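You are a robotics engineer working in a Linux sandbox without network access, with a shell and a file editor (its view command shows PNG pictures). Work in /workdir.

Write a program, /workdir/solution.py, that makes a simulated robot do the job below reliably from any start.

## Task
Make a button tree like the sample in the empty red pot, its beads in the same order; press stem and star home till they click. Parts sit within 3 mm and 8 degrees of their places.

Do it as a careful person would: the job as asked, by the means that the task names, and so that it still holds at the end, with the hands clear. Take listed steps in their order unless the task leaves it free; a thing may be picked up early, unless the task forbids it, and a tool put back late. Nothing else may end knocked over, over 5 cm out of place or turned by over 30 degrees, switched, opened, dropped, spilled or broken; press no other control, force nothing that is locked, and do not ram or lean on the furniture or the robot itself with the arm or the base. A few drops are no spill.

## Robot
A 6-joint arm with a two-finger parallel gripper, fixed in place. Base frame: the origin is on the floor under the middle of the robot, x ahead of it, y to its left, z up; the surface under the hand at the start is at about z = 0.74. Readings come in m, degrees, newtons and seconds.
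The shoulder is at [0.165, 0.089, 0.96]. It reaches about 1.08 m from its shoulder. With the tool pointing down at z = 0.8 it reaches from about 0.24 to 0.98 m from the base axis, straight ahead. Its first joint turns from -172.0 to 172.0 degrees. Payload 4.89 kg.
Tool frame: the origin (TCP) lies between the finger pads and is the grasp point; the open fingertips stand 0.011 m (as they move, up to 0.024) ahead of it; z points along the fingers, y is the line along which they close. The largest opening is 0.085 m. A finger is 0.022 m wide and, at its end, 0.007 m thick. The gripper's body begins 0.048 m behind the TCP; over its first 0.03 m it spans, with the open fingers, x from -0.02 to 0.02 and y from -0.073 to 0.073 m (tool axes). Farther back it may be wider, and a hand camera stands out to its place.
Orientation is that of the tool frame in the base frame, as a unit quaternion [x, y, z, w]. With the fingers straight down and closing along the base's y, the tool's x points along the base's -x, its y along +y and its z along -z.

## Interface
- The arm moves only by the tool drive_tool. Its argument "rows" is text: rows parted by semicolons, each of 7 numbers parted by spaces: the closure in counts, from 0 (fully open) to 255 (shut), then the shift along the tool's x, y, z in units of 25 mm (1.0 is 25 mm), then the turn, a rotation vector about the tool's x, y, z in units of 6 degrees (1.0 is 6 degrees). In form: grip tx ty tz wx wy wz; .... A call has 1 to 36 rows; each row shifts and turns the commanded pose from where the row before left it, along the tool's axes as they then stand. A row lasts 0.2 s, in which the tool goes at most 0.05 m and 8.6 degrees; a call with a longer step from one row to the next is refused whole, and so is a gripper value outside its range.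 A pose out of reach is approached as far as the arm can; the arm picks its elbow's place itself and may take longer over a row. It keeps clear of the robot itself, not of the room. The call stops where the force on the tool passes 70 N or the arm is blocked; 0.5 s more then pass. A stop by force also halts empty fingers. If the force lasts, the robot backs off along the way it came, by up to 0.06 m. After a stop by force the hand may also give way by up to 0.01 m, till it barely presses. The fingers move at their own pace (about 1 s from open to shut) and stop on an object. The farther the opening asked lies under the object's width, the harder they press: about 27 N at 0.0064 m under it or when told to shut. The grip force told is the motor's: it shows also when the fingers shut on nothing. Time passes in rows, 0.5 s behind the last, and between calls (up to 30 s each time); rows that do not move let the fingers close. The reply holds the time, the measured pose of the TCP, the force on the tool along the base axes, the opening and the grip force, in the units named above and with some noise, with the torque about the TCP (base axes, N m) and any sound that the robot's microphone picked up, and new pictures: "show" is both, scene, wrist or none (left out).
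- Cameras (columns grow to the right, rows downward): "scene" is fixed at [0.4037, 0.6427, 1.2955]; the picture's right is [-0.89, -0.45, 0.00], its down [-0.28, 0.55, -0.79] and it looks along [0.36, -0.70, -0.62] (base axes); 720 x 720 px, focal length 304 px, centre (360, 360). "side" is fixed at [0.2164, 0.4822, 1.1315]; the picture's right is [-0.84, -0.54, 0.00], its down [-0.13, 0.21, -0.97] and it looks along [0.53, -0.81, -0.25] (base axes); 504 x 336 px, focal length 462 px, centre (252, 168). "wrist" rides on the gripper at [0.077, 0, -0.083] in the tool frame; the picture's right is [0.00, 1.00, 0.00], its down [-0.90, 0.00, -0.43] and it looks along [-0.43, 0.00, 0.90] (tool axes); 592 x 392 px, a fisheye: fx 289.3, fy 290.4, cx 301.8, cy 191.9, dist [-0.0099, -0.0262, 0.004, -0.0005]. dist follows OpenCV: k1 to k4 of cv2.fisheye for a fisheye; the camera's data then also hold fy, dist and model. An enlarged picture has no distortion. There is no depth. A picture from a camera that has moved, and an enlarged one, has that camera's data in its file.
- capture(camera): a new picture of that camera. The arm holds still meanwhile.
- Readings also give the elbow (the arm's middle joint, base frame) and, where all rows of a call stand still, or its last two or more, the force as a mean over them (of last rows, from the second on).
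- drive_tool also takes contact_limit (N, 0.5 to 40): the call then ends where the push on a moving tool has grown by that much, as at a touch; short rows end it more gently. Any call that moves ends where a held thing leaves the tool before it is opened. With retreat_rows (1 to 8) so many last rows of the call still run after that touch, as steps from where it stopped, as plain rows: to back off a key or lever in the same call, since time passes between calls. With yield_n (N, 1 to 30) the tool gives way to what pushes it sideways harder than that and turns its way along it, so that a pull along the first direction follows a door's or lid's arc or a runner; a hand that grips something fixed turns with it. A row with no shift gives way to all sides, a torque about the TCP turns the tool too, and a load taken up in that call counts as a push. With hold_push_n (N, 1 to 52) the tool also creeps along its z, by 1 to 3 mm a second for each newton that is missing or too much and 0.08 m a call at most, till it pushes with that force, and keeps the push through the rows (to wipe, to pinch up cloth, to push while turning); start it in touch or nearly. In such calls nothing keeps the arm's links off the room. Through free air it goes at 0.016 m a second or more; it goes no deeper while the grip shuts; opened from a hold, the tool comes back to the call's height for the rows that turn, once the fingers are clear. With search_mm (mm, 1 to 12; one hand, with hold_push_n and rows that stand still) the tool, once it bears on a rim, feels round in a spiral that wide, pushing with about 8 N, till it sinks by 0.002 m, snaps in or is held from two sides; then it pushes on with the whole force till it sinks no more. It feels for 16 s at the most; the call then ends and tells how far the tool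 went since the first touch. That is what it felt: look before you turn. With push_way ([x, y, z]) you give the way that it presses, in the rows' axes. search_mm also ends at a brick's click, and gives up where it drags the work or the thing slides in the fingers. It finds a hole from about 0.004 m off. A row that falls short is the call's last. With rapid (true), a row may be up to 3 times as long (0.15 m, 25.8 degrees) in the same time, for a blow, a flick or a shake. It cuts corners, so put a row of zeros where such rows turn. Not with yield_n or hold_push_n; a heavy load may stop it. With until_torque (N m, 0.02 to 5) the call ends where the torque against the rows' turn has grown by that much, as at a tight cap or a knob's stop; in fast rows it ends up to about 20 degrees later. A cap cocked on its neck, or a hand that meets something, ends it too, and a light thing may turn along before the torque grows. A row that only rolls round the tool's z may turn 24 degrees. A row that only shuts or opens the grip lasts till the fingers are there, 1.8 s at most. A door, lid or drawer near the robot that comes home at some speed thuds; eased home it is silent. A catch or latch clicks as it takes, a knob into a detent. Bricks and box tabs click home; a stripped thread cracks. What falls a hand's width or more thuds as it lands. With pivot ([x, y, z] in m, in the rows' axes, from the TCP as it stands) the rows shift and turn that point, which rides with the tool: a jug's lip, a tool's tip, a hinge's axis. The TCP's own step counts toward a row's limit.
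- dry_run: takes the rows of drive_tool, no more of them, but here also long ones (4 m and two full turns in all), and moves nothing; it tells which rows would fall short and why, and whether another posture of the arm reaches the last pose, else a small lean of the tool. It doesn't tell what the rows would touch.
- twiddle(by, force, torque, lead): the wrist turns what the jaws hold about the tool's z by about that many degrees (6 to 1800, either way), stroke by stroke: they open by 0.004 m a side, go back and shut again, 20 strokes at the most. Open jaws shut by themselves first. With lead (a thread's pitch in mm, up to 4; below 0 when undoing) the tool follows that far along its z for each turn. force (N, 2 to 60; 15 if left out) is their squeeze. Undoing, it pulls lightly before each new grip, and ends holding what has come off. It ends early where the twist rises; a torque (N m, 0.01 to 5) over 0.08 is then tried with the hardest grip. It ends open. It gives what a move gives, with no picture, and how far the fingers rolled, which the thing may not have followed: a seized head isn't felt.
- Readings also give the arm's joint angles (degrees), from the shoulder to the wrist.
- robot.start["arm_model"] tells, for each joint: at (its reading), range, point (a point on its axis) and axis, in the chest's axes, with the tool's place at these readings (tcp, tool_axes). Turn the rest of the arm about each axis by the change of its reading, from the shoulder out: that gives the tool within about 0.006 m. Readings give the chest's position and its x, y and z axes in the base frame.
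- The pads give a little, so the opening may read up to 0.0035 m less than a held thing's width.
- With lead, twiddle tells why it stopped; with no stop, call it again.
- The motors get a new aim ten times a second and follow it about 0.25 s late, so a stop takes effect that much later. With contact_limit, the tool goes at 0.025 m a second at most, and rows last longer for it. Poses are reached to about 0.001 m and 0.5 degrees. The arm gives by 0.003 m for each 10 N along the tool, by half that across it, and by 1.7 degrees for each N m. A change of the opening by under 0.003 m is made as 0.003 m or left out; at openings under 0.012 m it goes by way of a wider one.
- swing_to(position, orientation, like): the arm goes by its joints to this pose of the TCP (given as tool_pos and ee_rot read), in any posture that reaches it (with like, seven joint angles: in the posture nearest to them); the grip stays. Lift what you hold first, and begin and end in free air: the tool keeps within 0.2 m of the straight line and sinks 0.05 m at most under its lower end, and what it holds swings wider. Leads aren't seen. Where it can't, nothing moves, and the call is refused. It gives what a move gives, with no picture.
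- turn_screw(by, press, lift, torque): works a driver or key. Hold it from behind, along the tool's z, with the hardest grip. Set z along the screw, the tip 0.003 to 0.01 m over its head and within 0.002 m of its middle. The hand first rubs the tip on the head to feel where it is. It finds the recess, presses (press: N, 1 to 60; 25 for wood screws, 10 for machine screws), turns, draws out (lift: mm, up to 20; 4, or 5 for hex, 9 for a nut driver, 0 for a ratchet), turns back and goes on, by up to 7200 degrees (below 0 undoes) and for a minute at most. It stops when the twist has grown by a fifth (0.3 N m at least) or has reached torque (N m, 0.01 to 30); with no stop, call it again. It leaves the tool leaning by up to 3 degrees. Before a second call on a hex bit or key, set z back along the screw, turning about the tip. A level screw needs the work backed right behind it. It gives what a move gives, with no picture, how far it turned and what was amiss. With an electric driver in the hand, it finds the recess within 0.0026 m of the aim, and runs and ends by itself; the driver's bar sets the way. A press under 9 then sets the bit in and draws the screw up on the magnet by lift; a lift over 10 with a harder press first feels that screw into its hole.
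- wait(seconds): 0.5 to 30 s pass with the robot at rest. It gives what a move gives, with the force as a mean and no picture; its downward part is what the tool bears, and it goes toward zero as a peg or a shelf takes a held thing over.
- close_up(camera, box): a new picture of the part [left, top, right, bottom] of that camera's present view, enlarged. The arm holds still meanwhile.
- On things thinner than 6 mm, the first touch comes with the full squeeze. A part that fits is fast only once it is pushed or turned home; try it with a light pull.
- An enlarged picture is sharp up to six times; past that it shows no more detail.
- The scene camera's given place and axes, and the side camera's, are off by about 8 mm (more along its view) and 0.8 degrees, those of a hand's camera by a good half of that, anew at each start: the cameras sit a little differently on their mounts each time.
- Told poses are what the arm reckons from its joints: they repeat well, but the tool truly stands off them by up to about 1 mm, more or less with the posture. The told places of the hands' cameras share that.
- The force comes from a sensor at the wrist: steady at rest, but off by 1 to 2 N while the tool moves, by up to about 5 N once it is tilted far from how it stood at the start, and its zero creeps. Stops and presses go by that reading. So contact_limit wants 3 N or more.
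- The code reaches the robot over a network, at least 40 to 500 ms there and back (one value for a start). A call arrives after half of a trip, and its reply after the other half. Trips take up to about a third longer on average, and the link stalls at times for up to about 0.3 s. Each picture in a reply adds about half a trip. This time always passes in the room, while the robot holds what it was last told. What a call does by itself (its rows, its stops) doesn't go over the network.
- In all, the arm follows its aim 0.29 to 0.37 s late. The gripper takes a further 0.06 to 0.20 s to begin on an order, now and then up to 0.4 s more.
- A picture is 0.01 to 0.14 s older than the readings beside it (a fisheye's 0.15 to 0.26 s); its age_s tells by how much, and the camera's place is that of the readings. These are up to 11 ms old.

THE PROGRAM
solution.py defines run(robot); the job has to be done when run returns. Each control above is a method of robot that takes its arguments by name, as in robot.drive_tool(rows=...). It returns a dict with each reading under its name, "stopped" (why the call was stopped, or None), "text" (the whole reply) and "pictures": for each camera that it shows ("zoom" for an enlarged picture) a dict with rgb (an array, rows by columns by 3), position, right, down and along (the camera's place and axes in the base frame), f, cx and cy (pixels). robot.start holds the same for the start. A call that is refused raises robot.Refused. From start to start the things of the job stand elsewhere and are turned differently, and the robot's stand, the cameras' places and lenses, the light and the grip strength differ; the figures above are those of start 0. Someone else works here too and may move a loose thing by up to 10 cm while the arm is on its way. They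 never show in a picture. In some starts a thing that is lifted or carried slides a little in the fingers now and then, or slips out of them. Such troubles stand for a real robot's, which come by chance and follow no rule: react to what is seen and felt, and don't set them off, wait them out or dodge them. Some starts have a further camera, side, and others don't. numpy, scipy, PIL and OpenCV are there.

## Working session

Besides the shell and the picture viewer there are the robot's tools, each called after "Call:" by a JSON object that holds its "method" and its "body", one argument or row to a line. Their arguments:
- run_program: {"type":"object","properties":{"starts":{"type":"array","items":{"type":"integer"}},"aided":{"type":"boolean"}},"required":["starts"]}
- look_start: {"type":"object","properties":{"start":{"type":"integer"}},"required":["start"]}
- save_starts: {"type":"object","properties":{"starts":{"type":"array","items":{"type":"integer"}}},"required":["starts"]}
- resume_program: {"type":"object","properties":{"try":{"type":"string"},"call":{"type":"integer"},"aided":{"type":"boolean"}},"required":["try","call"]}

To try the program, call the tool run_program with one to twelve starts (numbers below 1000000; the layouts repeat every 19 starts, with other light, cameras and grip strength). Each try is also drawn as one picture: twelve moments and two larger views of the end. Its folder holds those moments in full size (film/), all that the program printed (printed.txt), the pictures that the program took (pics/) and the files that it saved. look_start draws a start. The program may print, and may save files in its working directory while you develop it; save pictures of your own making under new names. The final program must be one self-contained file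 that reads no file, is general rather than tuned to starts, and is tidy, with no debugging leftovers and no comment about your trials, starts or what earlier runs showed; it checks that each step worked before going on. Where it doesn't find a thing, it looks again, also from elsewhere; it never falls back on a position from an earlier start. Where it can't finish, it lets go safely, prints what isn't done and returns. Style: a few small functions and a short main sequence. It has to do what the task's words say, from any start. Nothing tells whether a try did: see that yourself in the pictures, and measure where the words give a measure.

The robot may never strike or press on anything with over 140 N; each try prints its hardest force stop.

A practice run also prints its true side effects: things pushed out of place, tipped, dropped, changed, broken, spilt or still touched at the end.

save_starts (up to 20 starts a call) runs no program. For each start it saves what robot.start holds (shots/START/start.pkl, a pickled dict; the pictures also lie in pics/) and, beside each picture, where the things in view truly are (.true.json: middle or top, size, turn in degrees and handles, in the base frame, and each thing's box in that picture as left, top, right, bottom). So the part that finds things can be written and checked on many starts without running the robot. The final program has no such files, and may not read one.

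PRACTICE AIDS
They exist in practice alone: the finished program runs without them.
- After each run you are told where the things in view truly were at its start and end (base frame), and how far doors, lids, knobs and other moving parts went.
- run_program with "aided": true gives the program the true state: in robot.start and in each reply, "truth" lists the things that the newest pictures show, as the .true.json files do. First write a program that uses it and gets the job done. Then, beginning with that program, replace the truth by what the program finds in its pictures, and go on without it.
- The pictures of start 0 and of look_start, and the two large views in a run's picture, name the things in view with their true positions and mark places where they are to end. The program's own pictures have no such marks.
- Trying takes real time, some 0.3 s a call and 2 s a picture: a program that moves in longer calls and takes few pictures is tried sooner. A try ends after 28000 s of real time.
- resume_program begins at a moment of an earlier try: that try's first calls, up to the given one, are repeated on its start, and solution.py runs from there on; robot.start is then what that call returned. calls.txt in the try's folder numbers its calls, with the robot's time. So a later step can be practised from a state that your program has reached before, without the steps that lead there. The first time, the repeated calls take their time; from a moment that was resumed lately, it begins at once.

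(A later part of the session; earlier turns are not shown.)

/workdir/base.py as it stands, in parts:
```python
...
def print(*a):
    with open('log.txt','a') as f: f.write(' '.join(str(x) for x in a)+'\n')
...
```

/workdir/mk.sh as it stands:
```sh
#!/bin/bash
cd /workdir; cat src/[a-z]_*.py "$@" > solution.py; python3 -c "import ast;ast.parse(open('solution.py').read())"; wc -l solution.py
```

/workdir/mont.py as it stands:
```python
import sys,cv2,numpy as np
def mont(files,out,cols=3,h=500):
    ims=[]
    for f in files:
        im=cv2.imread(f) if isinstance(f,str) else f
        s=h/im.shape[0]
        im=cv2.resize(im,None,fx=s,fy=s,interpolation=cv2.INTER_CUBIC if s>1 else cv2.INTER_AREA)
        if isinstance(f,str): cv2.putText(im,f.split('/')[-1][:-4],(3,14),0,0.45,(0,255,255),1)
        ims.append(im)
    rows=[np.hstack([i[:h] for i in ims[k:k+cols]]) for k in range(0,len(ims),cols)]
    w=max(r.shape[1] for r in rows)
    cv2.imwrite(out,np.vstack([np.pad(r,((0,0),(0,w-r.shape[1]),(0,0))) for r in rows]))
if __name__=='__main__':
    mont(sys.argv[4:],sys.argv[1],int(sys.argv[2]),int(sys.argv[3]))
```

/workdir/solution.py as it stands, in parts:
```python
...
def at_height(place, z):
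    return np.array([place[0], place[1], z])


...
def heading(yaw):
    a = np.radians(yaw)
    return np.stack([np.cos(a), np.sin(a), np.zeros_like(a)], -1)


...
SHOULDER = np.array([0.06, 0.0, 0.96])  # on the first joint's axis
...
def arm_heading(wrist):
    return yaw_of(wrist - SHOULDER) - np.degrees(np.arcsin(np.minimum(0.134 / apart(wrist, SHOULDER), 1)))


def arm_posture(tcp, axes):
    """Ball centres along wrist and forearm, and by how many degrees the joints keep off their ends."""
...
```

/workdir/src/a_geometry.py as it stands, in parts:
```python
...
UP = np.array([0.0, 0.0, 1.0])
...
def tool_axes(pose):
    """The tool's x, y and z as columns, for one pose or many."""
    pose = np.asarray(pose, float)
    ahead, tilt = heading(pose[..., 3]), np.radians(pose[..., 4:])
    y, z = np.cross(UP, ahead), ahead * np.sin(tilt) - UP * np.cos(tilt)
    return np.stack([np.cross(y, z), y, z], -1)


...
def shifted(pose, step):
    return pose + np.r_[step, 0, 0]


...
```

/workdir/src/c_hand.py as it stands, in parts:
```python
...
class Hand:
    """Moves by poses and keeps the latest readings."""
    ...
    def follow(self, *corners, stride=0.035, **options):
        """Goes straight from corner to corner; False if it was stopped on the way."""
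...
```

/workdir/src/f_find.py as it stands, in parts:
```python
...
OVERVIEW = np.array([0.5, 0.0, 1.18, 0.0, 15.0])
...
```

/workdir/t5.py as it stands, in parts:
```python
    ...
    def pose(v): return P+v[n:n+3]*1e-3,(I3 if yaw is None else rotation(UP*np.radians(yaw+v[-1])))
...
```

```bash
cd /workdir && cat src/f_find.py
```

```text
# ---------------------------------------------------------------- finding things

GOOD, SURE = 0.3, 0.5  # shares of matching edges: for a thing that is expected, and to tell what it is
OVERVIEW = np.array([0.5, 0.0, 1.18, 0.0, 15.0])
LEANS = np.arange(-60, 61, 5.0)
YAWS, TILTS = (a.ravel() for a in np.meshgrid(np.arange(-180, 171, 10.0), LEANS))
RING = heading(np.arange(0, 360, 30.0))
COLUMN = np.linspace(0, 1, 10)[:, None] * UP

# What the tall things look like from afar: colours, and where they are from the thing's foot.
RED_RIM = is_red, 0.0425 * RING + 0.046 * UP
EMPTY_POT_MARKS = RED_RIM, (is_pale, 0.02 * RING + 0.046 * UP)
SAMPLE_MARKS = RED_RIM, (is_green, 0.075 * UP + 0.1 * COLUMN)
STEM_MARKS = (is_wood, 0.11 * UP + 0.075 * COLUMN),
STAR_MARKS = (is_gold, 0.035 * UP + 0.025 * COLUMN),


def go(hand, room, goal):
    """Travels round whatever is in the way."""
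    arrived = hand.follow(*room.way(hand.pose, goal, hand.gap, hand.load))
    check_hold(hand)
    if not arrived or norm(hand.pose[:3] - goal[:3]) > 0.005:
        raise Failed(f"the arm was held up ({hand.stopped})")


def check_hold(hand):
    if hand.load and hand.gap < hand.picked_gap - 0.004:
        name, hand.load = hand.load.name, None
        raise Failed(f"the {name} slipped out")


def cheapest(options, costs, what):
    if costs.min() >= BLOCKED:
        raise Failed(f"the arm has no room to {what}")
    return options[np.argmin(costs)]


def face(hand, room, point, distance, yaw=0.0, tilt=0.0, side=15.0):
    """Brings the camera to that distance from the point, as nearly as it can with this yaw and tilt."""
    sight = np.array([-np.sin(np.radians(side)), 0, np.cos(np.radians(side))])
    poses = posed(point, CAMERA + distance * sight, YAWS, TILTS)
    lines = point - (tool_axes(poses) @ sight)[:, None] * np.linspace(0.08, distance, 20)[:, None]
    costs = room.risk(poses, hand.gap, hand.load, margin=0.04) + 20 * (room.clearance(lines, ()).min(1) < 0.008)
    costs += (norm(heading(YAWS) - heading(yaw)) / 0.6) ** 2 + ((TILTS - tilt) / 8) ** 2
    go(hand, room, cheapest(poses, costs, "look"))


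def survey(hand, room, turn=0.0):
    """Maps the table anew from five places."""
    go(hand, room, OVERVIEW)
    pictures = [hand.look()]
    for way in heading(turn + np.array([140.0, 220, 320, 40])):
        face(hand, room, room.middle + 0.18 * way, 0.48, yaw=-turn, tilt=-10)
        pictures.append(hand.look())
    room.carve(pictures)


def search(hand, room, what, finder, *details):
    """Runs the finder on the map, and on new maps from other sides till it has a result."""
    for turn in (None, 35.0, -35.0):
        if turn:
            survey(hand, room, turn)
        found = finder(hand, room, *details)
        if found:
            return found
    raise Failed(f"{what} cannot be found")


def likeliest(room, marks):
    """The three spots on the table, clear of known pots, that best show the marks."""
    spots = GROUND[room.taken]
    scores = np.prod([room.share(test, spots[:, None] + offsets).mean(1) for test, offsets in marks], 0)
    for pot in (thing for thing in room.things if thing.shape is POT):
        scores[apart(spots, pot.place) < 0.06] = 0
    for _ in range(3):
        if scores.max() > 0.08:
            near = apart(spots, spots[np.argmax(scores)])
            yield spots[(near < 0.03) & (scores > 0.93 * scores.max())].mean(0)
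            scores[near < 0.06] = 0


def measure(hand, thing, freedom, slack=0.016):
    """Looks closely where the thing should be and corrects its place; False if it is not there."""
    head = STEM.half - 0.012 if thing.shape is STEM else 0
    picture = hand.close_up(thing.along(head), thing.shape.radius + slack)
    place, axes, match = fit(picture, thing.shape, thing.place, thing.axes, freedom,
                             keep=lambda points: points[:, 2] > head - (0.015 if head else 1))
    if match > GOOD:
        thing.place, thing.axes = place, axes
    return match > GOOD


def find_pot(hand, room, marks):
    for spot in likeliest(room, marks):
        pot = Thing("pot", POT, spot + POT.half * UP, UPRIGHT)
        face(hand, room, pot.place, 0.42, tilt=10)
        if measure(hand, pot, level(0.012) + slides(UP * 0.003), slack=0.04):
            pot.place[2] = TABLE + POT.half
            return pot


def calibrate(hand, room, pot):
    """Finds how the camera sits on the hand, and the pot's place; False if the views of the pot disagree."""
    pictures, sightings = [], []
    for yaw, tilt, distance, side in ((0, 0, 0.33, 25), (0, 25, 0.22, 25), (-70, -20, 0.27, 8), (-130, 15, 0.22, 10),
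                                      (0, -25, 0.17, 25), (70, 10, 0.2, 20), (130, -20, 0.3, 30)):
        face(hand, room, pot.place, distance, yaw, tilt, side)
        pictures.append(hand.close_up(pot.place, 0.075))
        place, _, match = fit(pictures[-1], POT, pot.place, UPRIGHT, slides(*UPRIGHT * 0.009))
        sightings.append((place - pictures[-1].eye) @ pictures[-1].axes)
        if match < GOOD:
            return False

    def misfit(guess):
        for picture in pictures:
            picture.place(guess[:6])
        seen = np.array([(guess[6:] - picture.eye) @ picture.axes for picture in pictures])
        off = (seen - sightings) / [0.3 * MM, 0.3 * MM, 0.5 * MM]
        return np.r_[off.ravel(), guess[:3] / (5 * MM), guess[3:6] / 0.01, (guess[8] - TABLE - POT.half) / MM]

    result = least_squares(misfit, np.r_[hand.camera_error, pot.place])
    if abs(result.fun[:-7]).max() > 4:
        return False
    hand.camera_error, pot.place = result.x[:6], at_height(result.x[6:], TABLE + POT.half)
    for picture, _ in room.views:
        picture.place(hand.camera_error)
    room.carve([picture for picture, _ in room.views])
    return True


def find_empty_pot(hand, room):
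    pot = find_pot(hand, room, EMPTY_POT_MARKS)
    if pot:
        room.note(pot)
        if calibrate(hand, room, pot):
            return pot
        room.forget(pot)


def find_stem(hand, room):
    for spot in likeliest(room, STEM_MARKS):
        stem = Thing("stem", STEM, spot + (0.006 + STEM.half) * UP, UPRIGHT)
        face(hand, room, stem.along(STEM.half), 0.3, tilt=20)
        if measure(hand, stem, level(0.008), slack=0.035):
            return stem


def find_star(hand, room):
    for spot in likeliest(room, STAR_MARKS):
        place = spot + (0.026 + STAR.half) * UP
        face(hand, room, place, 0.33, tilt=15)
        picture, freedom = hand.close_up(place, 0.04), level(0.004) + turns(UP * 0.2)
        place, axes, match = best_fit(fit(picture, STAR, place, axes, freedom) for axes in spun(UPRIGHT, 180))
        if match > SURE:
            return Thing("star", STAR, place, axes)


def spun(axes, span):
    """The axes, turned about the vertical in steps of 30 degrees."""
    return [rotation(UP * turn) @ axes for turn in np.radians(np.arange(0, span, 30))]


def fallen(shape):
    """The ways other than its own in which a part can lie."""
    if shape is STAR:
        turned = [(0, 0, 0), (94, 0, 0), (0, 72, 0), (0, 144, 0)]
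        return [axes for turn in np.radians(turned) for axes in spun(rotation(turn), 360)]
    on_side = rotation([0, np.pi / 2, 0])
    return spun(on_side, 360) + [on_side @ on_side] if shape in BUTTONS else spun(on_side, 180)


def bead_colour(room, picture, middle, heights):
    """The colour of a bead's near side at these heights above its middle."""
    ways = heading(yaw_of(picture.eye - middle) + np.linspace(-40, 40, 9))
    points = np.vstack([middle + np.sqrt(0.01 ** 2 - z ** 2) * ways + z * UP for z in heights])
    return room.tint(np.median(pixels(picture.rgb, picture.project(points)), 0))


def identify(hand, room, spot, guesses):
    """The part at the spot, if one of the guesses (shape, axes) fits it."""
    face(hand, room, spot, 0.33, tilt=5)
    picture = hand.close_up(spot + 0.008 * UP, max(shape.radius for shape, _ in guesses) + 0.022)
    freedom = level(0.005) + turns(UP * 0.15)
    place, axes, match, shape = best_fit((*fit(picture, shape, spot + shape.depth(axes) * UP, axes, freedom), shape)
                                         for shape, axes in guesses)
    if match > SURE:
        name = {BEAD: "bead", REEL: "reel", STAR: "star"}.get(shape, "button")
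        return Thing(name, shape, place, axes, bead_colour(room, picture, place, (0.002, 0.004, 0.006)))


def unknown_blobs(room, near):
    """(spot, upright parts that are of its size) for what is not known yet, the nearest first."""
    for spot, radius in sorted(room.blobs(), key=lambda blob: apart(blob[0], near)):
        if not any(apart(spot, thing.place) < thing.shape.radius + 0.003 for thing in room.things):
            yield spot, [shape for shape in (REEL, BEAD, *BUTTONS) if -0.008 < shape.radius - radius < 0.01]


def find_parts(hand, room, wanted):
    """Notes parts of the wanted shapes and strikes them off that list; True once it is empty."""
    for spot, shapes in unknown_blobs(room, room.middle):
        if apart(spot, room.middle) < 0.55 and any(shape in wanted for shape in shapes):
            part = identify(hand, room, spot, [(shape, UPRIGHT) for shape in shapes])
            if part and part.shape in wanted:
                room.note(part)
                wanted.remove(part.shape)
    return not wanted


def find_lost_part(hand, room, thing):
    """Tries the spots that have the thing's colour, however it may lie there."""
    test = {STAR: is_gold, REEL: is_wood, BEAD: lambda tint: norm(tint - thing.colour) < 0.12}.get(thing.shape, is_green)
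    for spot, shapes in unknown_blobs(room, thing.place):
        if shapes and room.share(test, spot + 0.008 * UP + np.vstack([0.004 * RING, 0.008 * RING])).mean() > 0.1:
            guesses = [(shape, UPRIGHT) for shape in shapes] + [(thing.shape, axes) for axes in fallen(thing.shape)]
            part = identify(hand, room, spot, guesses)
            if part and part.shape is thing.shape:
                return part


def find_fallen_stem(hand, room):
    """Looks for a wooden line on the table: from above for its place, then from the side for its slope."""
    wood, scores = room.share(is_wood, GROUND + 0.006 * UP).astype(np.float32), []
    ways, offsets = heading(np.arange(0, 180, 3.0)), (GROUND[:81, :81] - GROUND[40, 40])
    for way in ways:
        line = (abs(offsets @ way) < STEM.half) * np.exp(-(offsets @ np.cross(UP, way) / 0.005) ** 2)
        beside = (abs(offsets @ way) < STEM.half) * np.exp(-(offsets @ np.cross(UP, way) / 0.02) ** 2)
        scores.append(cv2.filter2D(wood, -1, line / line.sum() - beside / beside.sum()))
    scores = np.array(scores)
    for _ in range(3):
        turn, *cell = np.unravel_index(np.argmax(scores), scores.shape)
        place, way = GROUND[tuple(cell)] + STEM.radius * UP, ways[turn]
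        scores[:, apart(GROUND, place) < 0.1] = 0
        across = np.cross(UP, way)
        face(hand, room, place, 0.36, tilt=-15)
        picture, freedom = hand.close_up(place, 0.12), slides(way * 0.012, across * 0.004, UP * 0.003) + turns(UP * 0.03)
        place, axes, match = best_fit(fit(picture, STEM, place, rotation(across * end), freedom)
                                      for end in (-np.pi / 2, np.pi / 2))
        face(hand, room, place, 0.33, yaw=yaw_of(across * np.sign(across[0])), tilt=25)
        freedom = slides(way * 0.003, across * 0.001, UP * 0.004) + turns(across * 0.05, UP * 0.005)
        place, axes, match = fit(hand.close_up(place, 0.11), STEM, place, axes, freedom)
        if match > GOOD:
            return Thing("stem", STEM, place, axes)


def find_loose(hand, room, thing):
    if thing.shape is STEM:
        return find_stem(hand, room) or find_fallen_stem(hand, room)
    return thing.shape is STAR and find_star(hand, room) or find_lost_part(hand, room, thing)


def find_again(hand, room, thing):
    """Searches the table for a thing that is not where it was."""
    room.forget(thing)
    survey(hand, room)
    found = search(hand, room, f"the {thing.name}", find_loose, thing)
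    thing.place, thing.axes = found.place, found.axes
    room.note(thing)


# ---------------------------------------------------------------- reading a tree

LAYERS = [REEL] + [shape for disc in BUTTONS for shape in (disc, BEAD)]
SEATS = TABLE + 2 * POT.half + np.cumsum([2 * shape.half for shape in LAYERS]) - [shape.half for shape in LAYERS]


def read_tree(hand, room, pot, yaw):
    """Looks at a whole tree from the side: its beads' colours from the bottom up, if all buttons sit right."""
    middle = at_height(pot.place, SEATS[4])
    face(hand, room, middle, 0.3, yaw, tilt=55)
    picture, colours = hand.close_up(middle, 0.11), []
    for shape, seat in zip(LAYERS[1::2], SEATS[1::2]):
        place, _, match = fit(picture, shape, at_height(middle, seat), UPRIGHT, level(0.002) + slides(UP * 0.002),
                              keep=lambda points: norm(points[:, :2]) > shape.radius - 0.004)
        if match < GOOD or abs(place[2] - seat) > 0.003:
            return None
        colours.append(bead_colour(room, picture, place + (shape.half + BEAD.half) * UP, (-0.004, -0.003, -0.002)))
    return colours


def in_sample_order(hand, room, sample, beads):
    for yaw in yaw_of(sample.place - SHOULDER) + np.array([0, -30, 30]):
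        colours = read_tree(hand, room, sample, yaw)
        if colours:
            unlike = norm(np.array(colours)[:, None] - [bead.colour for bead in beads])
            return [beads[k] for k in linear_sum_assignment(unlike ** 2)[1]]
    raise Failed("the sample cannot be read")
```

```bash
cd /workdir && cat src/g_build.py
```

```text
# ---------------------------------------------------------------- picking up

FINGER = 0.011  # half a finger's width
PALM = 0.045  # how far behind the TCP the stem's tip may come
TIP = TABLE + 0.208  # the height of the stem's tip when it is home
UPRIGHT_GRIP = {STEM: 0.057, STAR: -0.003, REEL: 0.002}  # where the fingertips end, over the middle
LYING_GRIP = {STEM: 0.06, STAR: 0.0065}  # where the fingers take it, along its axis


def lies_flat(thing):
    """Whether it is the star, on one of its faces."""
    return thing.shape is STAR and abs(thing.axes[2, 1]) > 0.7


def grip_width(thing):
    return 2 * STAR.radius if lies_flat(thing) else thing.shape.width


def grasps(thing, yaws, tilts):
    """Poses whose lower fingertip corner comes just past the place where the thing is taken."""
    if thing.upright:
        corner, half = thing.along(UPRIGHT_GRIP.get(thing.shape, -0.012)), thing.shape.half
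    else:
        corner, half = thing.along(LYING_GRIP.get(thing.shape, 0)) - 0.012 * UP, 0
    tilt = np.radians(tilts)
    inset = np.clip(0.3 * half / (abs(np.tan(tilt)) + 1e-9), 0.003, FINGER)
    offset = np.stack([np.copysign(FINGER - inset * np.cos(tilt), tilt), 0 * tilt,
                       finger_reach(grip_width(thing)) + inset * abs(np.sin(tilt))], -1)
    return posed(at_height(corner, max(corner[2], TABLE + 0.0015)), offset, yaws, tilts)


def plan_grasp(hand, room, thing, rise, target):
    """The grasp that has room, and leans least, both here and with the thing held upright over the target."""
    axis, yaws = thing.axes[:, 2], YAWS
    if thing.shape is STAR and not lies_flat(thing):
        yaws = yaw_of(np.cross(thing.axes[:, 1], UP)) - 180 * (YAWS < 0)
    elif abs(axis[2]) < 0.9:
        yaws = yaw_of(axis) - 180 * (YAWS < 0)
    poses = grasps(thing, yaws, TILTS)
    costs = sum(room.risk(shifted(poses, UP * up), hand.gap, ignore=[thing]) for up in (0, rise / 2, rise))
    costs += (TILTS / 8) ** 2 * np.where(TILTS < 0, 1.5, 1) + norm(heading(yaws) - heading(0.0)) ** 2
    above = Thing(thing.name, thing.shape, target + (thing.shape.half + 0.015) * UP, UPRIGHT)
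    there = room.risk(grasps(above, YAWS, TILTS), grip_width(thing), ignore=[thing]).reshape(len(LEANS), -1).min(1)
    later = (TILTS + np.degrees(np.arctan2(heading(yaws) @ axis, axis[2])) + 180) % 360 - 180
    costs += np.minimum(np.interp(later, LEANS, there), 100) + (later / 8) ** 2 + 100 * np.maximum(abs(later) / 60 - 1, 0)
    return cheapest(poses, costs, f"take the {thing.name}")


def pick(hand, room, thing, target):
    """Looks at the thing from just above, takes it and lifts it."""
    width = grip_width(thing)
    opening, rise = width + (0.025 if thing.shape is STEM else 0.016), UP * (0.056 if thing.shape is STEM else 0.04)
    hand.jaws(opening)
    grasp, planned = plan_grasp(hand, room, thing, rise[2], target), thing.place
    go(hand, room, shifted(grasp, rise))
    if not measure(hand, thing, level(0.004) + turns(UP * 0.03 * (thing.upright or thing.shape is not STEM))):
        room.forget(thing)
        raise Failed(f"the {thing.name} is not where it was")
    if apart(planned, thing.place) > 0.006:
        room.note(thing)
        raise Failed(f"the {thing.name} has shifted")
    grasp = shifted(grasp, thing.place - planned)
    hand.follow(shifted(grasp, rise * 0.8))
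    hand.follow(grasp, stride=0.004, contact_limit=4)
    if hand.pose[2] < grasp[2] + 0.003:
        hand.jaws(max(width - 0.012, 0))
    room.forget(thing)
    if abs(hand.gap - width) > 0.004:
        hand.jaws(opening)
        hand.shift(rise)
        raise Failed(f"the fingers missed the {thing.name}")
    hand.load = Thing(thing.name, thing.shape, (thing.place - hand.pose[:3]) @ hand.axes * [1, 0, 1], hand.axes.T @ thing.axes)
    hand.picked_at, hand.picked_gap = hand.pose, hand.gap
    hand.shift(0.035 * UP, stride=0.007)
    check_hold(hand)


def let_go(hand, rise):
    hand.load = None
    hand.jaws(hand.gap + 0.016)
    hand.shift(rise * UP, stride=0.015)


def set_down(hand, room, pose):
    """Feels its way down to the pose and leaves the load there."""
    go(hand, room, shifted(pose, 0.035 * UP))
    hand.follow(shifted(pose, -0.002 * UP), stride=0.002, contact_limit=3)
    let_go(hand, 0.08)


def turn_over(hand, room):
    """Sets the load down on a free part of the table, as upright as the hand can hold it there."""
    spots = GROUND[::8, ::8][GROUND[::8, ::8, 0] > room.low[0] + 0.1]
    spot = spots[np.argmax(np.minimum(room.clearance(spots, ()), 0.08) - 0.1 * apart(spots, room.middle))]
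    turned = tool_axes(posed(spot, np.zeros(3), YAWS, TILTS)) @ hand.load.axes
    poses = posed(np.array([spot + hand.load.shape.depth(axes) * UP for axes in turned]), hand.load.place, YAWS, TILTS)
    set_down(hand, room, cheapest(poses, room.risk(poses, hand.gap) - 200 * turned[:, 2, 2], "turn it over"))
    return spot


def measure_load(hand):
    """Corrects how the held thing sits between the fingers."""
    load, (x, y, z) = hand.load, hand.axes.T
    place = hand.pose[:3] + hand.axes @ load.place
    arm = place - hand.pose[:3] if load.shape is STEM else np.zeros(3)
    freedom = slides(x * 0.002, y * 0.0005, z * 0.003) + turns(y * 0.04, x * 0.005, arm=arm)
    picture = hand.close_up(place, max(load.shape.radius, 0.7 * load.shape.half) + 0.012)
    place, axes, match = fit(picture, load.shape, place, hand.axes @ load.axes, freedom)
    if match > GOOD:
        load.place, load.axes = (place - hand.pose[:3]) @ hand.axes, hand.axes.T @ axes
    return match > GOOD


# ---------------------------------------------------------------- putting on the tree

PRESS = {STEM: 11, STAR: 18}  # newtons that make it click


def seat_of(tree, shape):
    """The height of the next piece's middle when it is home."""
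    return TIP - STEM.half if shape is STEM else TIP + 0.01 if shape is STAR else SEATS[len(tree) - 2]


def top_of(tree):
    """Where the next piece goes on: the pot's hole, and then the stem's tip."""
    return tree[:2][-1].along(tree[:2][-1].shape.half)


def holding_at(hand, point, yaw):
    """The pose that holds the load upright with its foot at the point."""
    axis = hand.load.axes[:, 2]
    return posed(point, hand.load.along(-hand.load.shape.half), yaw, np.degrees(np.arctan2(-axis[0], -axis[2])))


def foot_of_load(hand):
    return hand.pose[:3] + hand.axes @ hand.load.along(-hand.load.shape.half)


def lower(hand, foot, stride, force=4):
    """Feels its way till the load's foot is at that point, or something bears it."""
    hand.follow(holding_at(hand, foot, hand.pose[3]), stride=stride, contact_limit=force)
    check_hold(hand)


def measure_top(hand, tree):
    """Finds the pot's hole, or the stem's tip, which has some play."""
    if len(tree) == 1:
        return measure(hand, tree[0], level(0.003))
    pot, stem = tree[:2]
    stem.place, stem.axes = at_height(pot.place, TIP - STEM.half), UPRIGHT
    found = measure(hand, stem, level(0.001) + turns(*UPRIGHT[:2] * 0.012, arm=0.08 * UP))
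    return found and apart(top_of(tree), pot.place) < 0.007


def find_tree_again(hand, room, tree):
    room.forget(*tree)
    survey(hand, room)
    pot = search(hand, room, "the pot", find_pot, [RED_RIM])
    for thing in tree:
        thing.place = at_height(pot.place, thing.place[2])
        room.note(thing)


def choose_yaw(hand, room, tree):
    """The yaw with the most room for putting the load on; None if it cannot be held upright there."""
    yaws, top = np.unique(YAWS), top_of(tree)
    poses = holding_at(hand, top + 0.018 * UP, yaws)
    costs = room.risk(poses, hand.gap, hand.load, tree) + (yaws / 60) ** 2
    for depth in (0, 0.025 if hand.load.shape in PRESS else 0.06):
        costs += room.risk(holding_at(hand, top - depth * UP, yaws), hand.gap, ignore=tree)
    return yaws[np.argmin(costs)] if costs.min() < BLOCKED and abs(poses[0, 4]) < 75 else None


def start_on(hand, room, tree, yaw):
    """Lines the load up with the tree's top and lowers it the first few millimetres."""
    face(hand, room, top_of(tree), 0.14 + 2 * hand.load.shape.half, yaw, tilt=10)
    if not measure_top(hand, tree):
        find_tree_again(hand, room, tree)
        raise Failed("the pot is not where it was")
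    top = top_of(tree)
    go(hand, room, holding_at(hand, top + 0.018 * UP, yaw))
    if not measure_load(hand):
        raise Failed(f"the {hand.load.name} cannot be made out in the fingers")
    hand.follow(holding_at(hand, top + 0.012 * UP, yaw), holding_at(hand, top + 0.004 * UP, yaw), stride=0.012)
    lower(hand, top - 0.005 * UP, 0.001)
    if foot_of_load(hand)[2] > top[2] - 0.003:
        hand.shift(0.02 * UP, stride=0.005)
        raise Failed(f"the {hand.load.name} does not go on")


def press_home(hand, tree):
    """Presses the held stem or star straight down till it clicks."""
    shape, clicks = hand.load.shape, hand.clicks
    home = at_height(tree[0].place if shape is STAR else foot_of_load(hand), seat_of(tree, shape) - shape.half)
    lower(hand, home + 0.005 * UP, 0.002)
    for limit in (PRESS[shape], PRESS[shape] + 6):
        if hand.clicks == clicks:
            lower(hand, home - 0.009 * UP, 0.001, limit)
            hand.shift(UP * 0.0003 * max(hand.force[2] - 1, 0), stride=0.002)


def slide_down(hand, tree):
    """Leads the held part down the stem as far as the palm allows."""
    shape = hand.load.shape
    deepest = TIP - (PALM + hand.load.place[2]) / np.cos(np.radians(hand.pose[4]))
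    lower(hand, at_height(tree[0].place, max(deepest, seat_of(tree, shape) + 0.001) - shape.half), 0.003)


def put_on(hand, room, tree, thing):
    yaw = choose_yaw(hand, room, tree)
    if yaw is None:
        thing.place = turn_over(hand, room)
        raise Failed(f"the {thing.name} had to be turned over")
    start_on(hand, room, tree, yaw)
    (press_home if thing.shape in PRESS else slide_down)(hand, tree)
    thing.axes = hand.axes @ hand.load.axes
    let_go(hand, TIP + 0.08 - hand.pose[2])


def sits_on(hand, room, tree, thing):
    """Looks whether the thing is on the tree, and notes it there if so."""
    seat = at_height(tree[0].place, seat_of(tree, thing.shape))
    seen = Thing(thing.name, thing.shape, seat, thing.axes if thing.shape is STAR else UPRIGHT)
    room.note(seen)
    face(hand, room, seen.along(thing.shape.half), 0.2, hand.pose[3], tilt=25)
    room.forget(seen)
    loose = thing.shape in PRESS
    if not measure(hand, seen, level(0.0015) + slides(UP * (0.004 if loose else 0.002)) + turns(UP * 0.1)):
        return False
    if apart(seen.place, seat) > 0.007 or abs(seen.place[2] - seat[2]) > (0.012 if loose else 0.004):
        return False
    thing.place, thing.axes = seat, seen.axes
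    room.note(thing)
    return True


def press_from_top(hand, room, thing):
    """Presses on the thing's top with the shut fingertips."""
    hand.jaws(0)
    poses = posed(thing.along(thing.shape.half + 0.025), [0, 0, finger_reach(0)], YAWS, TILTS)
    above = cheapest(poses, room.risk(poses, 0) + (TILTS / 3) ** 2 + (YAWS / 60) ** 2, "press")
    go(hand, room, above)
    hand.follow(shifted(above, -0.037 * UP), stride=0.001, contact_limit=25)
    hand.follow(above, stride=0.01)


def add(hand, room, tree, thing):
    """Fetches the thing and puts it on the tree, starting over if it gets away."""
    clicks = hand.clicks
    for _ in range(10):
        try:
            if not hand.load:
                pick(hand, room, thing, top_of(tree))
            put_on(hand, room, tree, thing)
        except Failed as trouble:
            print(f"Once more: {trouble}.")
        if not hand.load and thing not in room.things:
            if sits_on(hand, room, tree, thing):
                break
            find_again(hand, room, thing)
    else:
        raise Failed(f"the {thing.name} could not be put on")
    for _ in range(2):
        if thing.shape in PRESS and hand.clicks == clicks:
            press_from_top(hand, room, thing)
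    if thing.shape in PRESS and hand.clicks == clicks:
        raise Failed(f"the {thing.name} did not click")
    tree.append(thing)


# ---------------------------------------------------------------- the job

SAMPLE_TREE = Shape([(0, -100), (30, -100), (30, 100), (0, 100)])  # the room that it takes


def take_stock(hand, room):
    """Finds the pot and returns it with its pieces in the order in which they go on."""
    survey(hand, room)
    sample = search(hand, room, "the sample", find_pot, SAMPLE_MARKS)
    room.note(sample)
    room.note(Thing("sample tree", SAMPLE_TREE, sample.along(0.12), UPRIGHT))
    pot = search(hand, room, "the empty pot", find_empty_pot)
    stem = search(hand, room, "the stem", find_stem)
    room.note(stem)
    star = search(hand, room, "the star", find_star)
    room.note(star)
    search(hand, room, "a part", find_parts, list(LAYERS))
    beads = iter(in_sample_order(hand, room, sample, [thing for thing in room.things if thing.shape is BEAD]))
    by_shape = {thing.shape: thing for thing in room.things}
    return pot, [stem] + [next(beads) if shape is BEAD else by_shape[shape] for shape in LAYERS] + [star]


def check_tree(hand, room, tree):
    beads = np.array([thing.colour for thing in tree if thing.shape is BEAD])
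    for yaw in yaw_of(tree[0].place - SHOULDER) + np.array([0, -40, 40]):
        colours = read_tree(hand, room, tree[0], yaw)
        if colours and (norm(np.array(colours)[:, None] - beads).argmin(1) == np.arange(len(beads))).all():
            return
    raise Failed("the finished tree does not look like the sample")


def withdraw(hand, room):
    """Puts back whatever is held and takes the hand clear."""
    try:
        if hand.load:
            set_down(hand, room, hand.picked_at)
        go(hand, room, OVERVIEW)
    except (Failed, hand.robot.Refused) as trouble:
        print(f"The hand stays where it is: {trouble}.")


def run(robot):
    hand = Hand(robot)
    hand.follow(shifted(hand.pose, UP * (OVERVIEW[2] - hand.pose[2])), OVERVIEW)
    room, tree = Room(hand.look()), []
    try:
        pot, pieces = take_stock(hand, room)
        tree.append(pot)
        for piece in pieces:
            add(hand, room, tree, piece)
        check_tree(hand, room, tree)
        print("The tree is done.")
    except (Failed, robot.Refused) as trouble:
        print(f"The tree is not done, as {trouble}. {len(tree[1:])} of its {len(LAYERS) + 2} pieces are on.")
    withdraw(hand, room)
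```

```bash
cd /workdir && cat hooks.py inject.py mki.py lg.sh replay.py; ls; ls runs 2>/dev/null | tail -30
```

```text
# ======== development hooks
import pickle, time, traceback, os
np.set_printoptions(precision=4,suppress=True,linewidth=170)
_S=dict(t=0,truth={},n=0,hand=None)
def LOG(*a):
    with open('log.txt','a') as f: f.write('%6.1f '%_S['t']+' '.join(str(x) for x in a)+'\n')
def _name(sh):
    for k,v in globals().items():
        if v is sh: return k
    return 'B%d'%round(sh.radius*2000) if sh in BUTTONS else '?'
_TN={'POT':'pot','STEM':'tree stem','STAR':'tree star','BEAD':'barrel bead','REEL':'trunk reel'}
_read=Hand.read
def read(self,r):
    _read(self,r); _S['t']=r['time_s']; _S['hand']=self
    if r['stopped'] or r.get('heard'): LOG('  stop:',r['stopped'],'heard',r.get('heard'),'F',self.force,'pose',self.pose,'gap',self.gap)
Hand.read=read
class _Spy:
    def __init__(s,r): s.r=r; s.start=r.start; s.Refused=r.Refused
    def __getattr__(s,k):
        def f(**kw):
            out=getattr(s.r,k)(**kw); _S['calls']=_S.get('calls',0)+1
            if out.get('truth'): _S['truth']=out['truth']
            return out
        return f
_fit=fit
def fit(picture,shape,place,axes,freedom,keep=None):
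    p,R,m=_fit(picture,shape,place,axes,freedom,keep); _S['n']+=1; nm=_name(shape); tr=''
    c=[t for t in _S['truth'] if _TN.get(nm,'tree button') in t['name']]
    if c:
        t=min(c,key=lambda t:norm(p-t['centre'])); tr='ERR %s tilt %s'%(((p-t['centre'])*1e3).round(1),t['tilt'])
    LOG('  fit#%d %s m=%.2f at %s moved %s ax %s'%(_S['n'],nm,m,p,((p-place)*1e3).round(1),np.degrees(R[:2,2]).round(1)),tr)
    im=picture.rgb[:,:,::-1].copy(); pts,_=shape.edges((picture.eye-p)@R); P=p+pts@R.T
    P=P[picture.shows(P)&(keep(pts) if keep else True)]
    for u,v in picture.project(P): cv2.circle(im,(int(u*16),int(v*16)),10,(255,255,0),-1,cv2.LINE_AA,4)
    cv2.putText(im,'#%d %s %.2f'%(_S['n'],nm,m),(5,25),0,0.8,(0,0,255),2)
    cv2.imwrite('fit%03d.jpg'%_S['n'],im,[1,80])
    _S.setdefault('fits',[]).append(dict(n=_S['n'],shape=nm,place=place,axes=axes,freedom=freedom,out=(p,R,m),tcp=picture.tcp,tool=picture.tool,gap=picture.gap,err=_S['hand'].camera_error,call=_S['calls'],data={k:v for k,v in picture.data.items() if k!='rgb'}))
    return p,R,m
def _wrap(name):
    f=globals()[name]
    def g(*a,**k):
        LOG(name,*[(x.name,x.place) if isinstance(x,Thing) else x for x in a if not isinstance(x,(Hand,Room,Picture,tuple,list,Shape,set)) and not callable(x) and np.size(x)<8],'call',_S.get('calls'))
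        try: out=f(*a,**k)
        except Failed as e: LOG('!!!',name,'Failed:',e); raise
        if name in('read_tree',): LOG('   ->',None if out is None else np.round(out,2).tolist())
        if name=='identify' and out: LOG('   ->',out.name,out.colour.round(2),out.axes[:,2].round(2))
        if name=='sits_on' and not out: LOG('   -> NOT ON')
        if name=='lower': LOG('   -> foot off',((foot_of_load(a[0])-a[1])*1e3).round(1),'F',a[0].force)
        if name=='calibrate': LOG('   ->',a[0].camera_error*1e3,a[2].place)
        if name=='survey': LOG('   ->',a[1].low,a[1].high,a[1].middle); _S['room']=a[1]
        return out
    globals()[name]=g
for _n in 'go survey calibrate identify read_tree pick add start_on find_again find_fallen_stem find_tree_again check_tree lower press_home press_from_top set_down turn_over sits_on straighten put_on withdraw'.split():
    if _n in globals(): _wrap(_n)
_run=run
def run(robot):
    t=time.process_time()
    try: _run(_Spy(robot))
    except Exception as e: LOG(traceback.format_exc()); print("CRASH",repr(e))
    finally:
        LOG('END cpu',round(time.process_time()-t),'calls',_S.get('calls')); pickle.dump(_S.get('fits'),open('fits.pkl','wb'))

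# ======== development: deliberate drops
_POS=@POS@
_MODES=@MODES@
_I=dict(mode='',done=[],arm=None,rng=None)
_drive=Hand.drive
def drive(self,steps,**o):
    if _I['arm'] is None or not self.load: return _drive(self,steps,**o)
    k=int(_I['arm']*(len(steps)-2)); _I['arm']=None; op=int(round(255*(1-min(self.gap+0.012,OPEN)/OPEN)))
    LOG('  INJECT drop at row',k,'of',len(steps))
    rows='; '.join(f"{self.closure if i<k else op} "+' '.join(f'{v:.4f}' for v in s) for i,s in enumerate(steps[:k+4]))
    self.read(self.robot.drive_tool(rows=rows)); _drive(self,[[0]*6]); self.stopped='injected'
Hand.drive=drive
_put_on=put_on
def put_on(hand,room,tree,thing):
    if thing not in _I['done'] and thing.name in _I['mode']:
        _I['done'].append(thing); _I['arm']=_I['rng'].uniform(0,0.9)
    return _put_on(hand,room,tree,thing)
_add=add
def add(hand,room,tree,thing):
    if 'flip' in _I['mode'] and thing.name=='button': thing.axes=rotation([0,np.pi,0])
    try: return _add(hand,room,tree,thing)
    finally:
        if 'only' in _I['mode'] and thing.name=='stem': raise Failed('test over')
_run2=run
def run(robot):
    p=np.array(robot.start['tool_pos']); s=min(_POS,key=lambda s:norm(p-_POS[s])); _I['mode']=_MODES.get(s,''); _I['rng']=np.random.default_rng(int(p[0]*1e4)+@SEED@)
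    LOG('MODE',s,_I['mode']); _run2(robot)
import sys,pickle,subprocess
modes={int(a.split('=')[0]):a.split('=')[1] for a in sys.argv[2:]}
pos={s:list(map(float,pickle.load(open(f'/workdir/shots/{s}/start.pkl','rb'))['tool_pos'])) for s in modes}
open('/tmp/inj.py','w').write(open('/workdir/inject.py').read().replace('@POS@',repr(pos)).replace('@MODES@',repr(modes)).replace('@SEED@',sys.argv[1]))
subprocess.run(['/workdir/mk.sh','hooks.py','/tmp/inj.py'])
#!/bin/bash
# lg.sh run [from] [to]
awk -v a=${2:-0} -v b=${3:-99999} '$1+0>=a && $1+0<=b && /^ *[0-9]+\.[0-9] /' runs/$1/log.txt | sed 's/stopped in row/row/; s/the force on the tool changed by as much as was asked/contact/; s/; the commanded pose[^h]*\(the row.s line, as far along as the tool got\|the measured one\)//; s/; the commanded pose now lies on the row.s line, as far along as the tool got//; s/; the commanded pose is now the measured one//; s/array//g; s/  */ /g' | grep -v " hover \| start_on call\| thread (\| pick (" | cut -c1-170
from dev import *
import re,os,sys,time
from PIL import Image
SH={'POT':POT,'STEM':STEM,'STAR':STAR,'BEAD':BEAD,'REEL':REEL,**{'B%d'%round(b.radius*2000):b for b in BUTTONS}}
def load(run):
    run='/workdir/runs/'+run; F=pickle.load(open(run+'/fits.pkl','rb'))
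    J=[(f,json.load(open(f))) for f in sorted(glob.glob(run+'/pics/*_zoom.json'))]
    E={int(m[1]):np.array(m[2].split(),float)*1e-3 for m in re.finditer(r'fit#(\d+) .*ERR \[([^\]]*)\]',open(run+'/log.txt').read())}
    for f in F:
        d=f['data']; c=[n for n,j in J if np.allclose(j['position'],d['position'],atol=1e-5) and abs(j['cx']-d['cx'])<.01 and abs(j['cy']-d['cy'])<.01]
        f['file']=c[0][:-4]+'png' if c else None; f['true']=f['out'][0]-E[f['n']] if f['n'] in E else None; f['run']=run
    return F
def pic(f):
    d=dict(f); d['data']=dict(f['data'],rgb=np.array(Image.open(f['file']).convert('RGB'))); return mkpic(d,f['err'])
def wrist_pics(run,err=np.zeros(6)):
    run='/workdir/runs/'+run; out=[]; fs=sorted(glob.glob(run+'/pics/*_wrist.json'))
    def cam(j): return np.array([j[k] for k in('right','down','along')]).T
    Rc=np.array([[0,1,0],[-.9026,0,-.4305],[-.4305,0,.9026]]).T
    for f in fs:
        j=json.load(open(f)); j={k:(np.array(v) if isinstance(v,list) else v) for k,v in j.items()}; j['rgb']=np.array(Image.open(f[:-4]+'png').convert('RGB'))
        tool=Rotation.from_matrix(cam(j)@Rc.T).as_matrix()
        out.append(mkpic(dict(gap=0.085,tcp=j['position']-tool@CAMERA,tool=tool,data=j),err))
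    return out
base.py
dev.py
e1.py
e2.py
e3.py
e3s.py
e4.py
feas.py
hooks.py
inject.py
lg.sh
mk.sh
mki.py
mont.py
pics
replay.py
runs
shots
solution.py
src
src_v1
start0
t1.py
t10.py
t11.py
t12.py
t13.py
t14.py
t2.py
t3.py
t4.py
t5.py
t6.py
t7.py
t8.py
t9.py
tools_t.py
v
vis.py
x1.py
x2.py
002_start0
003_start4
004_start0
005_start4
006_start19
006_start20
006_start21
006_start22
006_start24
006_start25
007_start24
008_start14
009_start21
009_start27
010_start0
011_start1
011_start2
011_start3
011_start4
012_start1
012_start3
012_start4
013_start5
013_start6
013_start7
013_start8
```

```bash
cd /workdir && ./lg.sh 013_start6 | tail -22; tail -5 runs/013_start6/calls.txt | cut -c1-700
```

```text
 165.4 !!! put_on Failed: the stem slipped out
 165.4 sits_on ('stem', ([ 0.704 , -0.4502, 0.839 ])) call 69
 165.4 go [ 0.6669 -0.1691 1.0585 0. 25. ] call 69
 168.3 fit#75 STEM m=0.01 at [ 0.6907 -0.1701 0.8565] moved [ 0.1 -1. 1.5] ax [0. 0.] ERR [ 95.7 -70.1 112.5] tilt 90
 168.3 -> NOT ON
 168.3 find_again ('stem', ([ 0.704 , -0.4502, 0.839 ])) call 71
 168.3 survey call 71
 168.3 go [ 0.5 0. 1.18 0. 15. ] call 71
 172.2 go [ 0.5292 -0.0255 1.1231 0. -10. ] call 73
 175.2 go [ 0.5292 -0.257 1.1231 0. -10. ] call 75
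 178.8 go [ 0.7715 -0.257 1.1233 0. -5. ] call 77
 182.3 go [ 0.805 -0.0255 1.1231 0. -10. ] call 79
 185.9 -> [ 0.2455 -0.547 ] [1.0415 0.604 ] [ 0.6475 -0.1412 0.74 ]
 185.9 go [ 0.498 0.0194 1.1261 0. 20. ] call 81
 191.4 fit#76 STEM m=0.23 at [0.551 0.0343 0.839 ] moved [-18.4 15. 0. ] ax [0. 0.] ERR [-44. 134.3 95. ] tilt 90
 191.4 go [ 0.1905 0.3325 1.1261 0. 20. ] call 83
 194.6 !!! go Failed: the arm was held up (None)
 194.6 !!! find_again Failed: the arm was held up (None)
 194.6 !!! add Failed: the arm was held up (None)
 194.6 withdraw call 84
 194.6 go [ 0.5 0. 1.18 0. 15. ] call 84
 198.6 END cpu 35 calls 85
81 185.9 s capture
82 191.4 s drive_tool
83 191.4 s close_up
84 194.6 s drive_tool
85 198.6 s drive_tool
```

```bash
cd /workdir && ls runs/013_start6 runs/013_start6/film | grep -v '^fit' | head -40; grep -h " go \[" runs/0*/log.txt | sed 's/.*go \[//; s/\].*//' | awk '{print $1,$2,$3,$4,$5}' | python3 -c "
import sys,numpy as np
sys.path.insert(0,'/workdir')
from dev import *
P=np.array([list(map(float,l.split())) for l in sys.stdin if len(l.split())==5])
w=P[:,:3]-0.242*tool_axes(P)[:,:,2]
print(len(P)); i=np.argsort(w[:,0])[:12]; print(np.c_[P[i],w[i]].round(3))
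"
```

```text
runs/013_start6:
calls.txt
film
film.png
log.txt
pics
printed.txt
solution.py

runs/013_start6/film:
00_0s.png
01_13s.png
02_26s.png
03_39s.png
04_55s.png
05_72s.png
06_100s.png
07_120s.png
08_144s.png
09_164s.png
10_186s.png
11_199s.png
1100
[[  0.19    0.332   1.126   0.     20.      0.108   0.332   1.354]
 [  0.255  -0.405   0.966 -30.     15.      0.201  -0.374   1.199]
 [  0.396  -0.279   0.862  10.     25.      0.295  -0.297   1.081]
 [  0.416  -0.061   1.058   0.     25.      0.313  -0.061   1.278]
 [  0.416  -0.061   1.089   0.     25.      0.313  -0.061   1.308]
 [  0.339  -0.342   0.974   0.      5.      0.318  -0.342   1.215]
 [  0.344  -0.398   0.974   0.      5.      0.323  -0.398   1.215]
 [  0.369  -0.264   1.075   0.     10.      0.327  -0.264   1.314]
 [  0.495  -0.116   0.986  30.     50.      0.335  -0.209   1.142]
 [  0.425  -0.061   1.024   0.     20.      0.342  -0.061   1.252]
 [  0.369  -0.125   0.974   0.      5.      0.348  -0.125   1.215]
 [  0.435  -0.061   1.009   0.     15.      0.372  -0.061   1.243]]
```

View /workdir/start0/pics/000_scene.png

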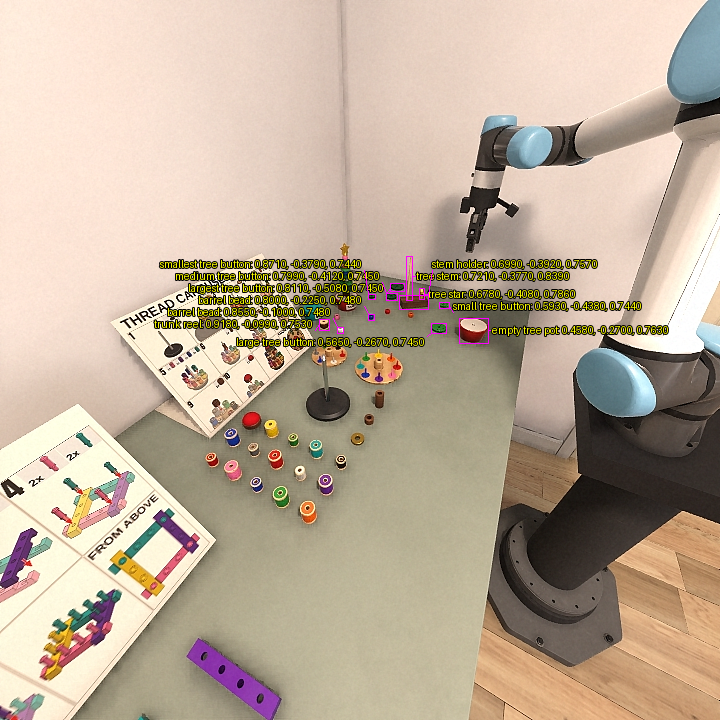

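```bash
cd /workdir && cat > /tmp/probe.py <<'EOF'

def run(robot):
    hand = Hand(robot)
    hand.follow(shifted(hand.pose, UP * (OVERVIEW[2] - hand.pose[2])), OVERVIEW)
    hand.follow(np.array([0.498,0.0194,1.1261,0,20]))
    d=robot.drive_tool
    def spy(**k):
        r=d(**k); print(r['text'][:900]); return r
    class R: drive_tool=staticmethod(spy)
    hand.robot=R
    hand.follow(np.array([0.1905,0.3325,1.1261,0,20])); print(hand.pose)
    hand.follow(np.array([0.1905,0.3325,1.1261,0,20])); print(hand.pose)
EOF
./mk.sh /tmp/probe.py
```

```text
1225 solution.py
```

Call:
{"method": "run_program", "body": {
  "starts": [6],
  "aided": true
}}

```text
start 6: the program ran to its end; ended at 9 s after 4 calls; force stops 0; side effects: none; picture: runs/014_start6/film.png
truly, at the start (base frame, m): empty tree pot middle [0.691, -0.168, 0.763], turned 13.0 degrees; trunk reel middle [0.501, -0.257, 0.753], turned -16.0 degrees; largest tree button middle [0.373, -0.396, 0.745], turned 164.0 degrees; barrel bead middle [0.814, -0.103, 0.748], turned -10.0 degrees; large tree button middle [0.771, -0.284, 0.745], turned 177.0 degrees; barrel bead middle [0.67, -0.056, 0.748], turned -147.0 degrees; medium tree button middle [0.847, -0.335, 0.745], turned -152.0 degrees; barrel bead middle [0.554, -0.079, 0.748], turned 149.0 degrees; small tree button middle [0.627, -0.294, 0.744], turned 65.0 degrees; barrel bead middle [0.524, -0.176, 0.748], turned 10.0 degrees; smallest tree button middle [0.444, -0.255, 0.744], turned 151.0 degrees; barrel bead middle [0.614, -0.348, 0.748], turned 68.0 degrees; tree stem middle [0.704, -0.449, 0.839], turned -111.0 degrees; tree star middle [0.656, -0.43, 0.786], turned -111.0 degrees; stem holder middle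 [0.68, -0.439, 0.757], turned -111.0 degrees
truly, at the end (base frame, m): empty tree pot middle [0.691, -0.168, 0.763], turned 13.0 degrees; trunk reel middle [0.501, -0.257, 0.753], turned -16.0 degrees; largest tree button middle [0.373, -0.396, 0.745], turned 164.0 degrees; barrel bead middle [0.814, -0.103, 0.748], turned -10.0 degrees; large tree button middle [0.771, -0.284, 0.745], turned 177.0 degrees; barrel bead middle [0.67, -0.056, 0.748], turned -147.0 degrees; medium tree button middle [0.847, -0.335, 0.745], turned -152.0 degrees; barrel bead middle [0.554, -0.079, 0.748], turned 149.0 degrees; small tree button middle [0.627, -0.294, 0.744], turned 65.0 degrees; barrel bead middle [0.524, -0.176, 0.748], turned 10.0 degrees; smallest tree button middle [0.444, -0.255, 0.744], turned 151.0 degrees; barrel bead middle [0.614, -0.348, 0.748], turned 68.0 degrees; tree stem middle [0.704, -0.449, 0.839], turned -111.0 degrees; tree star middle [0.656, -0.43, 0.786], turned -111.0 degrees; long spacer middle [0.55, 0.197, 0.762], turned -90.0 degrees
time_s: 8.3
tool_pos: [0.2916, 0.2302, 1.1264]
ee_rot: [0.0, 0.984, -0.003, 0.176]
wrist_force: [0.5, 0.0, 0.1]
wrist_torque: [0.01, 0.06, 0.0]
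finger_gap: 0.0851
grip_force: 0.1
joint angles: [28.2, -35.6, 0.0, 123.1, 105.4, 99.6, 26.7]
elbow: [-0.1609, -0.1111, 1.306]
out of reach, approached as far as the arm can: row 9 (row 9: the arm would meet the robot's body; short by 0.008 m and 0.0 degrees)
joints allow a turn about the tool's z of: [140.0, -200.0]
chest position: [-0.0002, -0.0001, 0.9601]
chest axes: [[1.0, 0.0001, 0.0], [-0.0001, 1.0, 0.0], [0.0, 0.0, 1.0]]
[ 0.2916      0.2302      1.1264     -0.06055137 20.28209036]
time_s: 9.2
tool_pos: [0.2911, 0.2309, 1.1264]
ee_rot: [0.0, 0.984, -0.002, 0.175]
wrist_force: [0.3, -0.1, 0.3]
wrist_torque: [0.02, 0.05, 0.01]
finger_gap: 0.0851
grip_force: 0.0
joint angles: [28.2, -35.6, 0.0, 123.1, 105.4, 99.5, 26.7]
elbow: [-0.1609, -0.1111, 1.306]
out of reach, approached as far as the arm can: row 1 (row 1: the arm would meet the robot's body; short by 0.028 m and 0.0 degrees)
joints allow a turn about the tool's z of: [140.0, -200.0]
chest position: [-0.0002, -0.0001, 0.9601]
chest axes: [[1.0, 0.0, 0.0], [0.0, 1.0, 0.0], [0.0, 0.0, 1.0]]
[ 0.2911      0.2309      1.1264     -0.04015213 20.16894476]
```

```bash
cd /workdir && cat > /tmp/probe.py <<'EOF'

def lean_of(p):
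    b,_=arm_posture(p[:3],tool_axes(p)); e=b[-1]-SHOULDER; out=heading(arm_heading(b[0]))
    return round(float(np.degrees(np.arctan2(e@out,e[2]))),1), round(float(arm_heading(b[0])),1)
def run(robot):
    hand = Hand(robot)
    hand.follow(shifted(hand.pose, UP * (OVERVIEW[2] - hand.pose[2])), OVERVIEW)
    d=robot.drive_tool
    last={}
    def spy(**k):
        r=d(**k); last['r']=r; return r
    class R: drive_tool=staticmethod(spy)
    hand.robot=R
    for z,t in ((1.18,20),(1.0,30),(0.9,50)):
      for h in (-45,-20,0,25,50):
        a=np.r_[at_height(SHOULDER+0.6*heading(h*1.0),z),h,t]; b=np.r_[at_height(SHOULDER+(0.2+0.242*np.sin(np.radians(t)))*heading(h*1.0),z),h,t]
        if z<1.1 and h not in (-45,0): continue
        hand.follow(np.r_[a[:2],1.15,a[3:]]); hand.follow(np.r_[(a[:2]+2*b[:2])/3,1.15,a[3:]]) if z<1.1 else 0
        hand.follow(np.r_[b[:2],max(z,1.0),b[3:]],stride=0.01)
        r=last['r']; print(h,z,t,hand.pose.round(3),lean_of(hand.pose),r['joint angles'],[l[40:130] for l in r['text'].split('\n') if 'reach' in l])
        hand.follow(np.r_[hand.pose[:2],1.18,hand.pose[3:]])
EOF
./mk.sh /tmp/probe.py; grep -h " go \[" runs/0*/log.txt | sed 's/.*go \[//; s/\].*//' | awk '{print $1,$2,$3,$4,$5}' | python3 -c "
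import sys,numpy as np
sys.path.insert(0,'/workdir')
from solution import *
P=np.array([list(map(float,l.split())) for l in sys.stdin if len(l.split())==5])
L=np.array([lean_of(p) for p in P]); np.set_printoptions(suppress=True)
i=np.argsort(L[:,0])[:12]; print(np.c_[P[i],L[i]].round(3))
"
```

```text
1234 solution.py
[[  0.416  -0.061   1.089   0.     25.    -38.3   -44.4  ]
 [  0.416  -0.061   1.058   0.     25.    -37.8   -44.4  ]
 [  0.425  -0.061   1.024   0.     20.    -31.1   -39.7  ]
 [  0.398  -0.025   1.082 -40.      5.    -27.7   -26.6  ]
 [  0.369  -0.125   0.974   0.      5.    -25.8   -48.8  ]
 [  0.19    0.332   1.126   0.     20.    -25.4    58.3  ]
 [  0.435  -0.061   1.009   0.     15.    -25.2   -35.9  ]
 [  0.427  -0.04    1.048 -60.     25.    -25.1   -16.   ]
 [  0.498   0.019   1.126   0.     20.    -21.5   -19.   ]
 [  0.432  -0.048   0.999 -60.     20.    -21.    -19.8  ]
 [  0.454  -0.061   1.043   0.     10.    -20.5   -31.8  ]
 [  0.49   -0.022   1.055 -10.     20.    -20.5   -23.9  ]]
```

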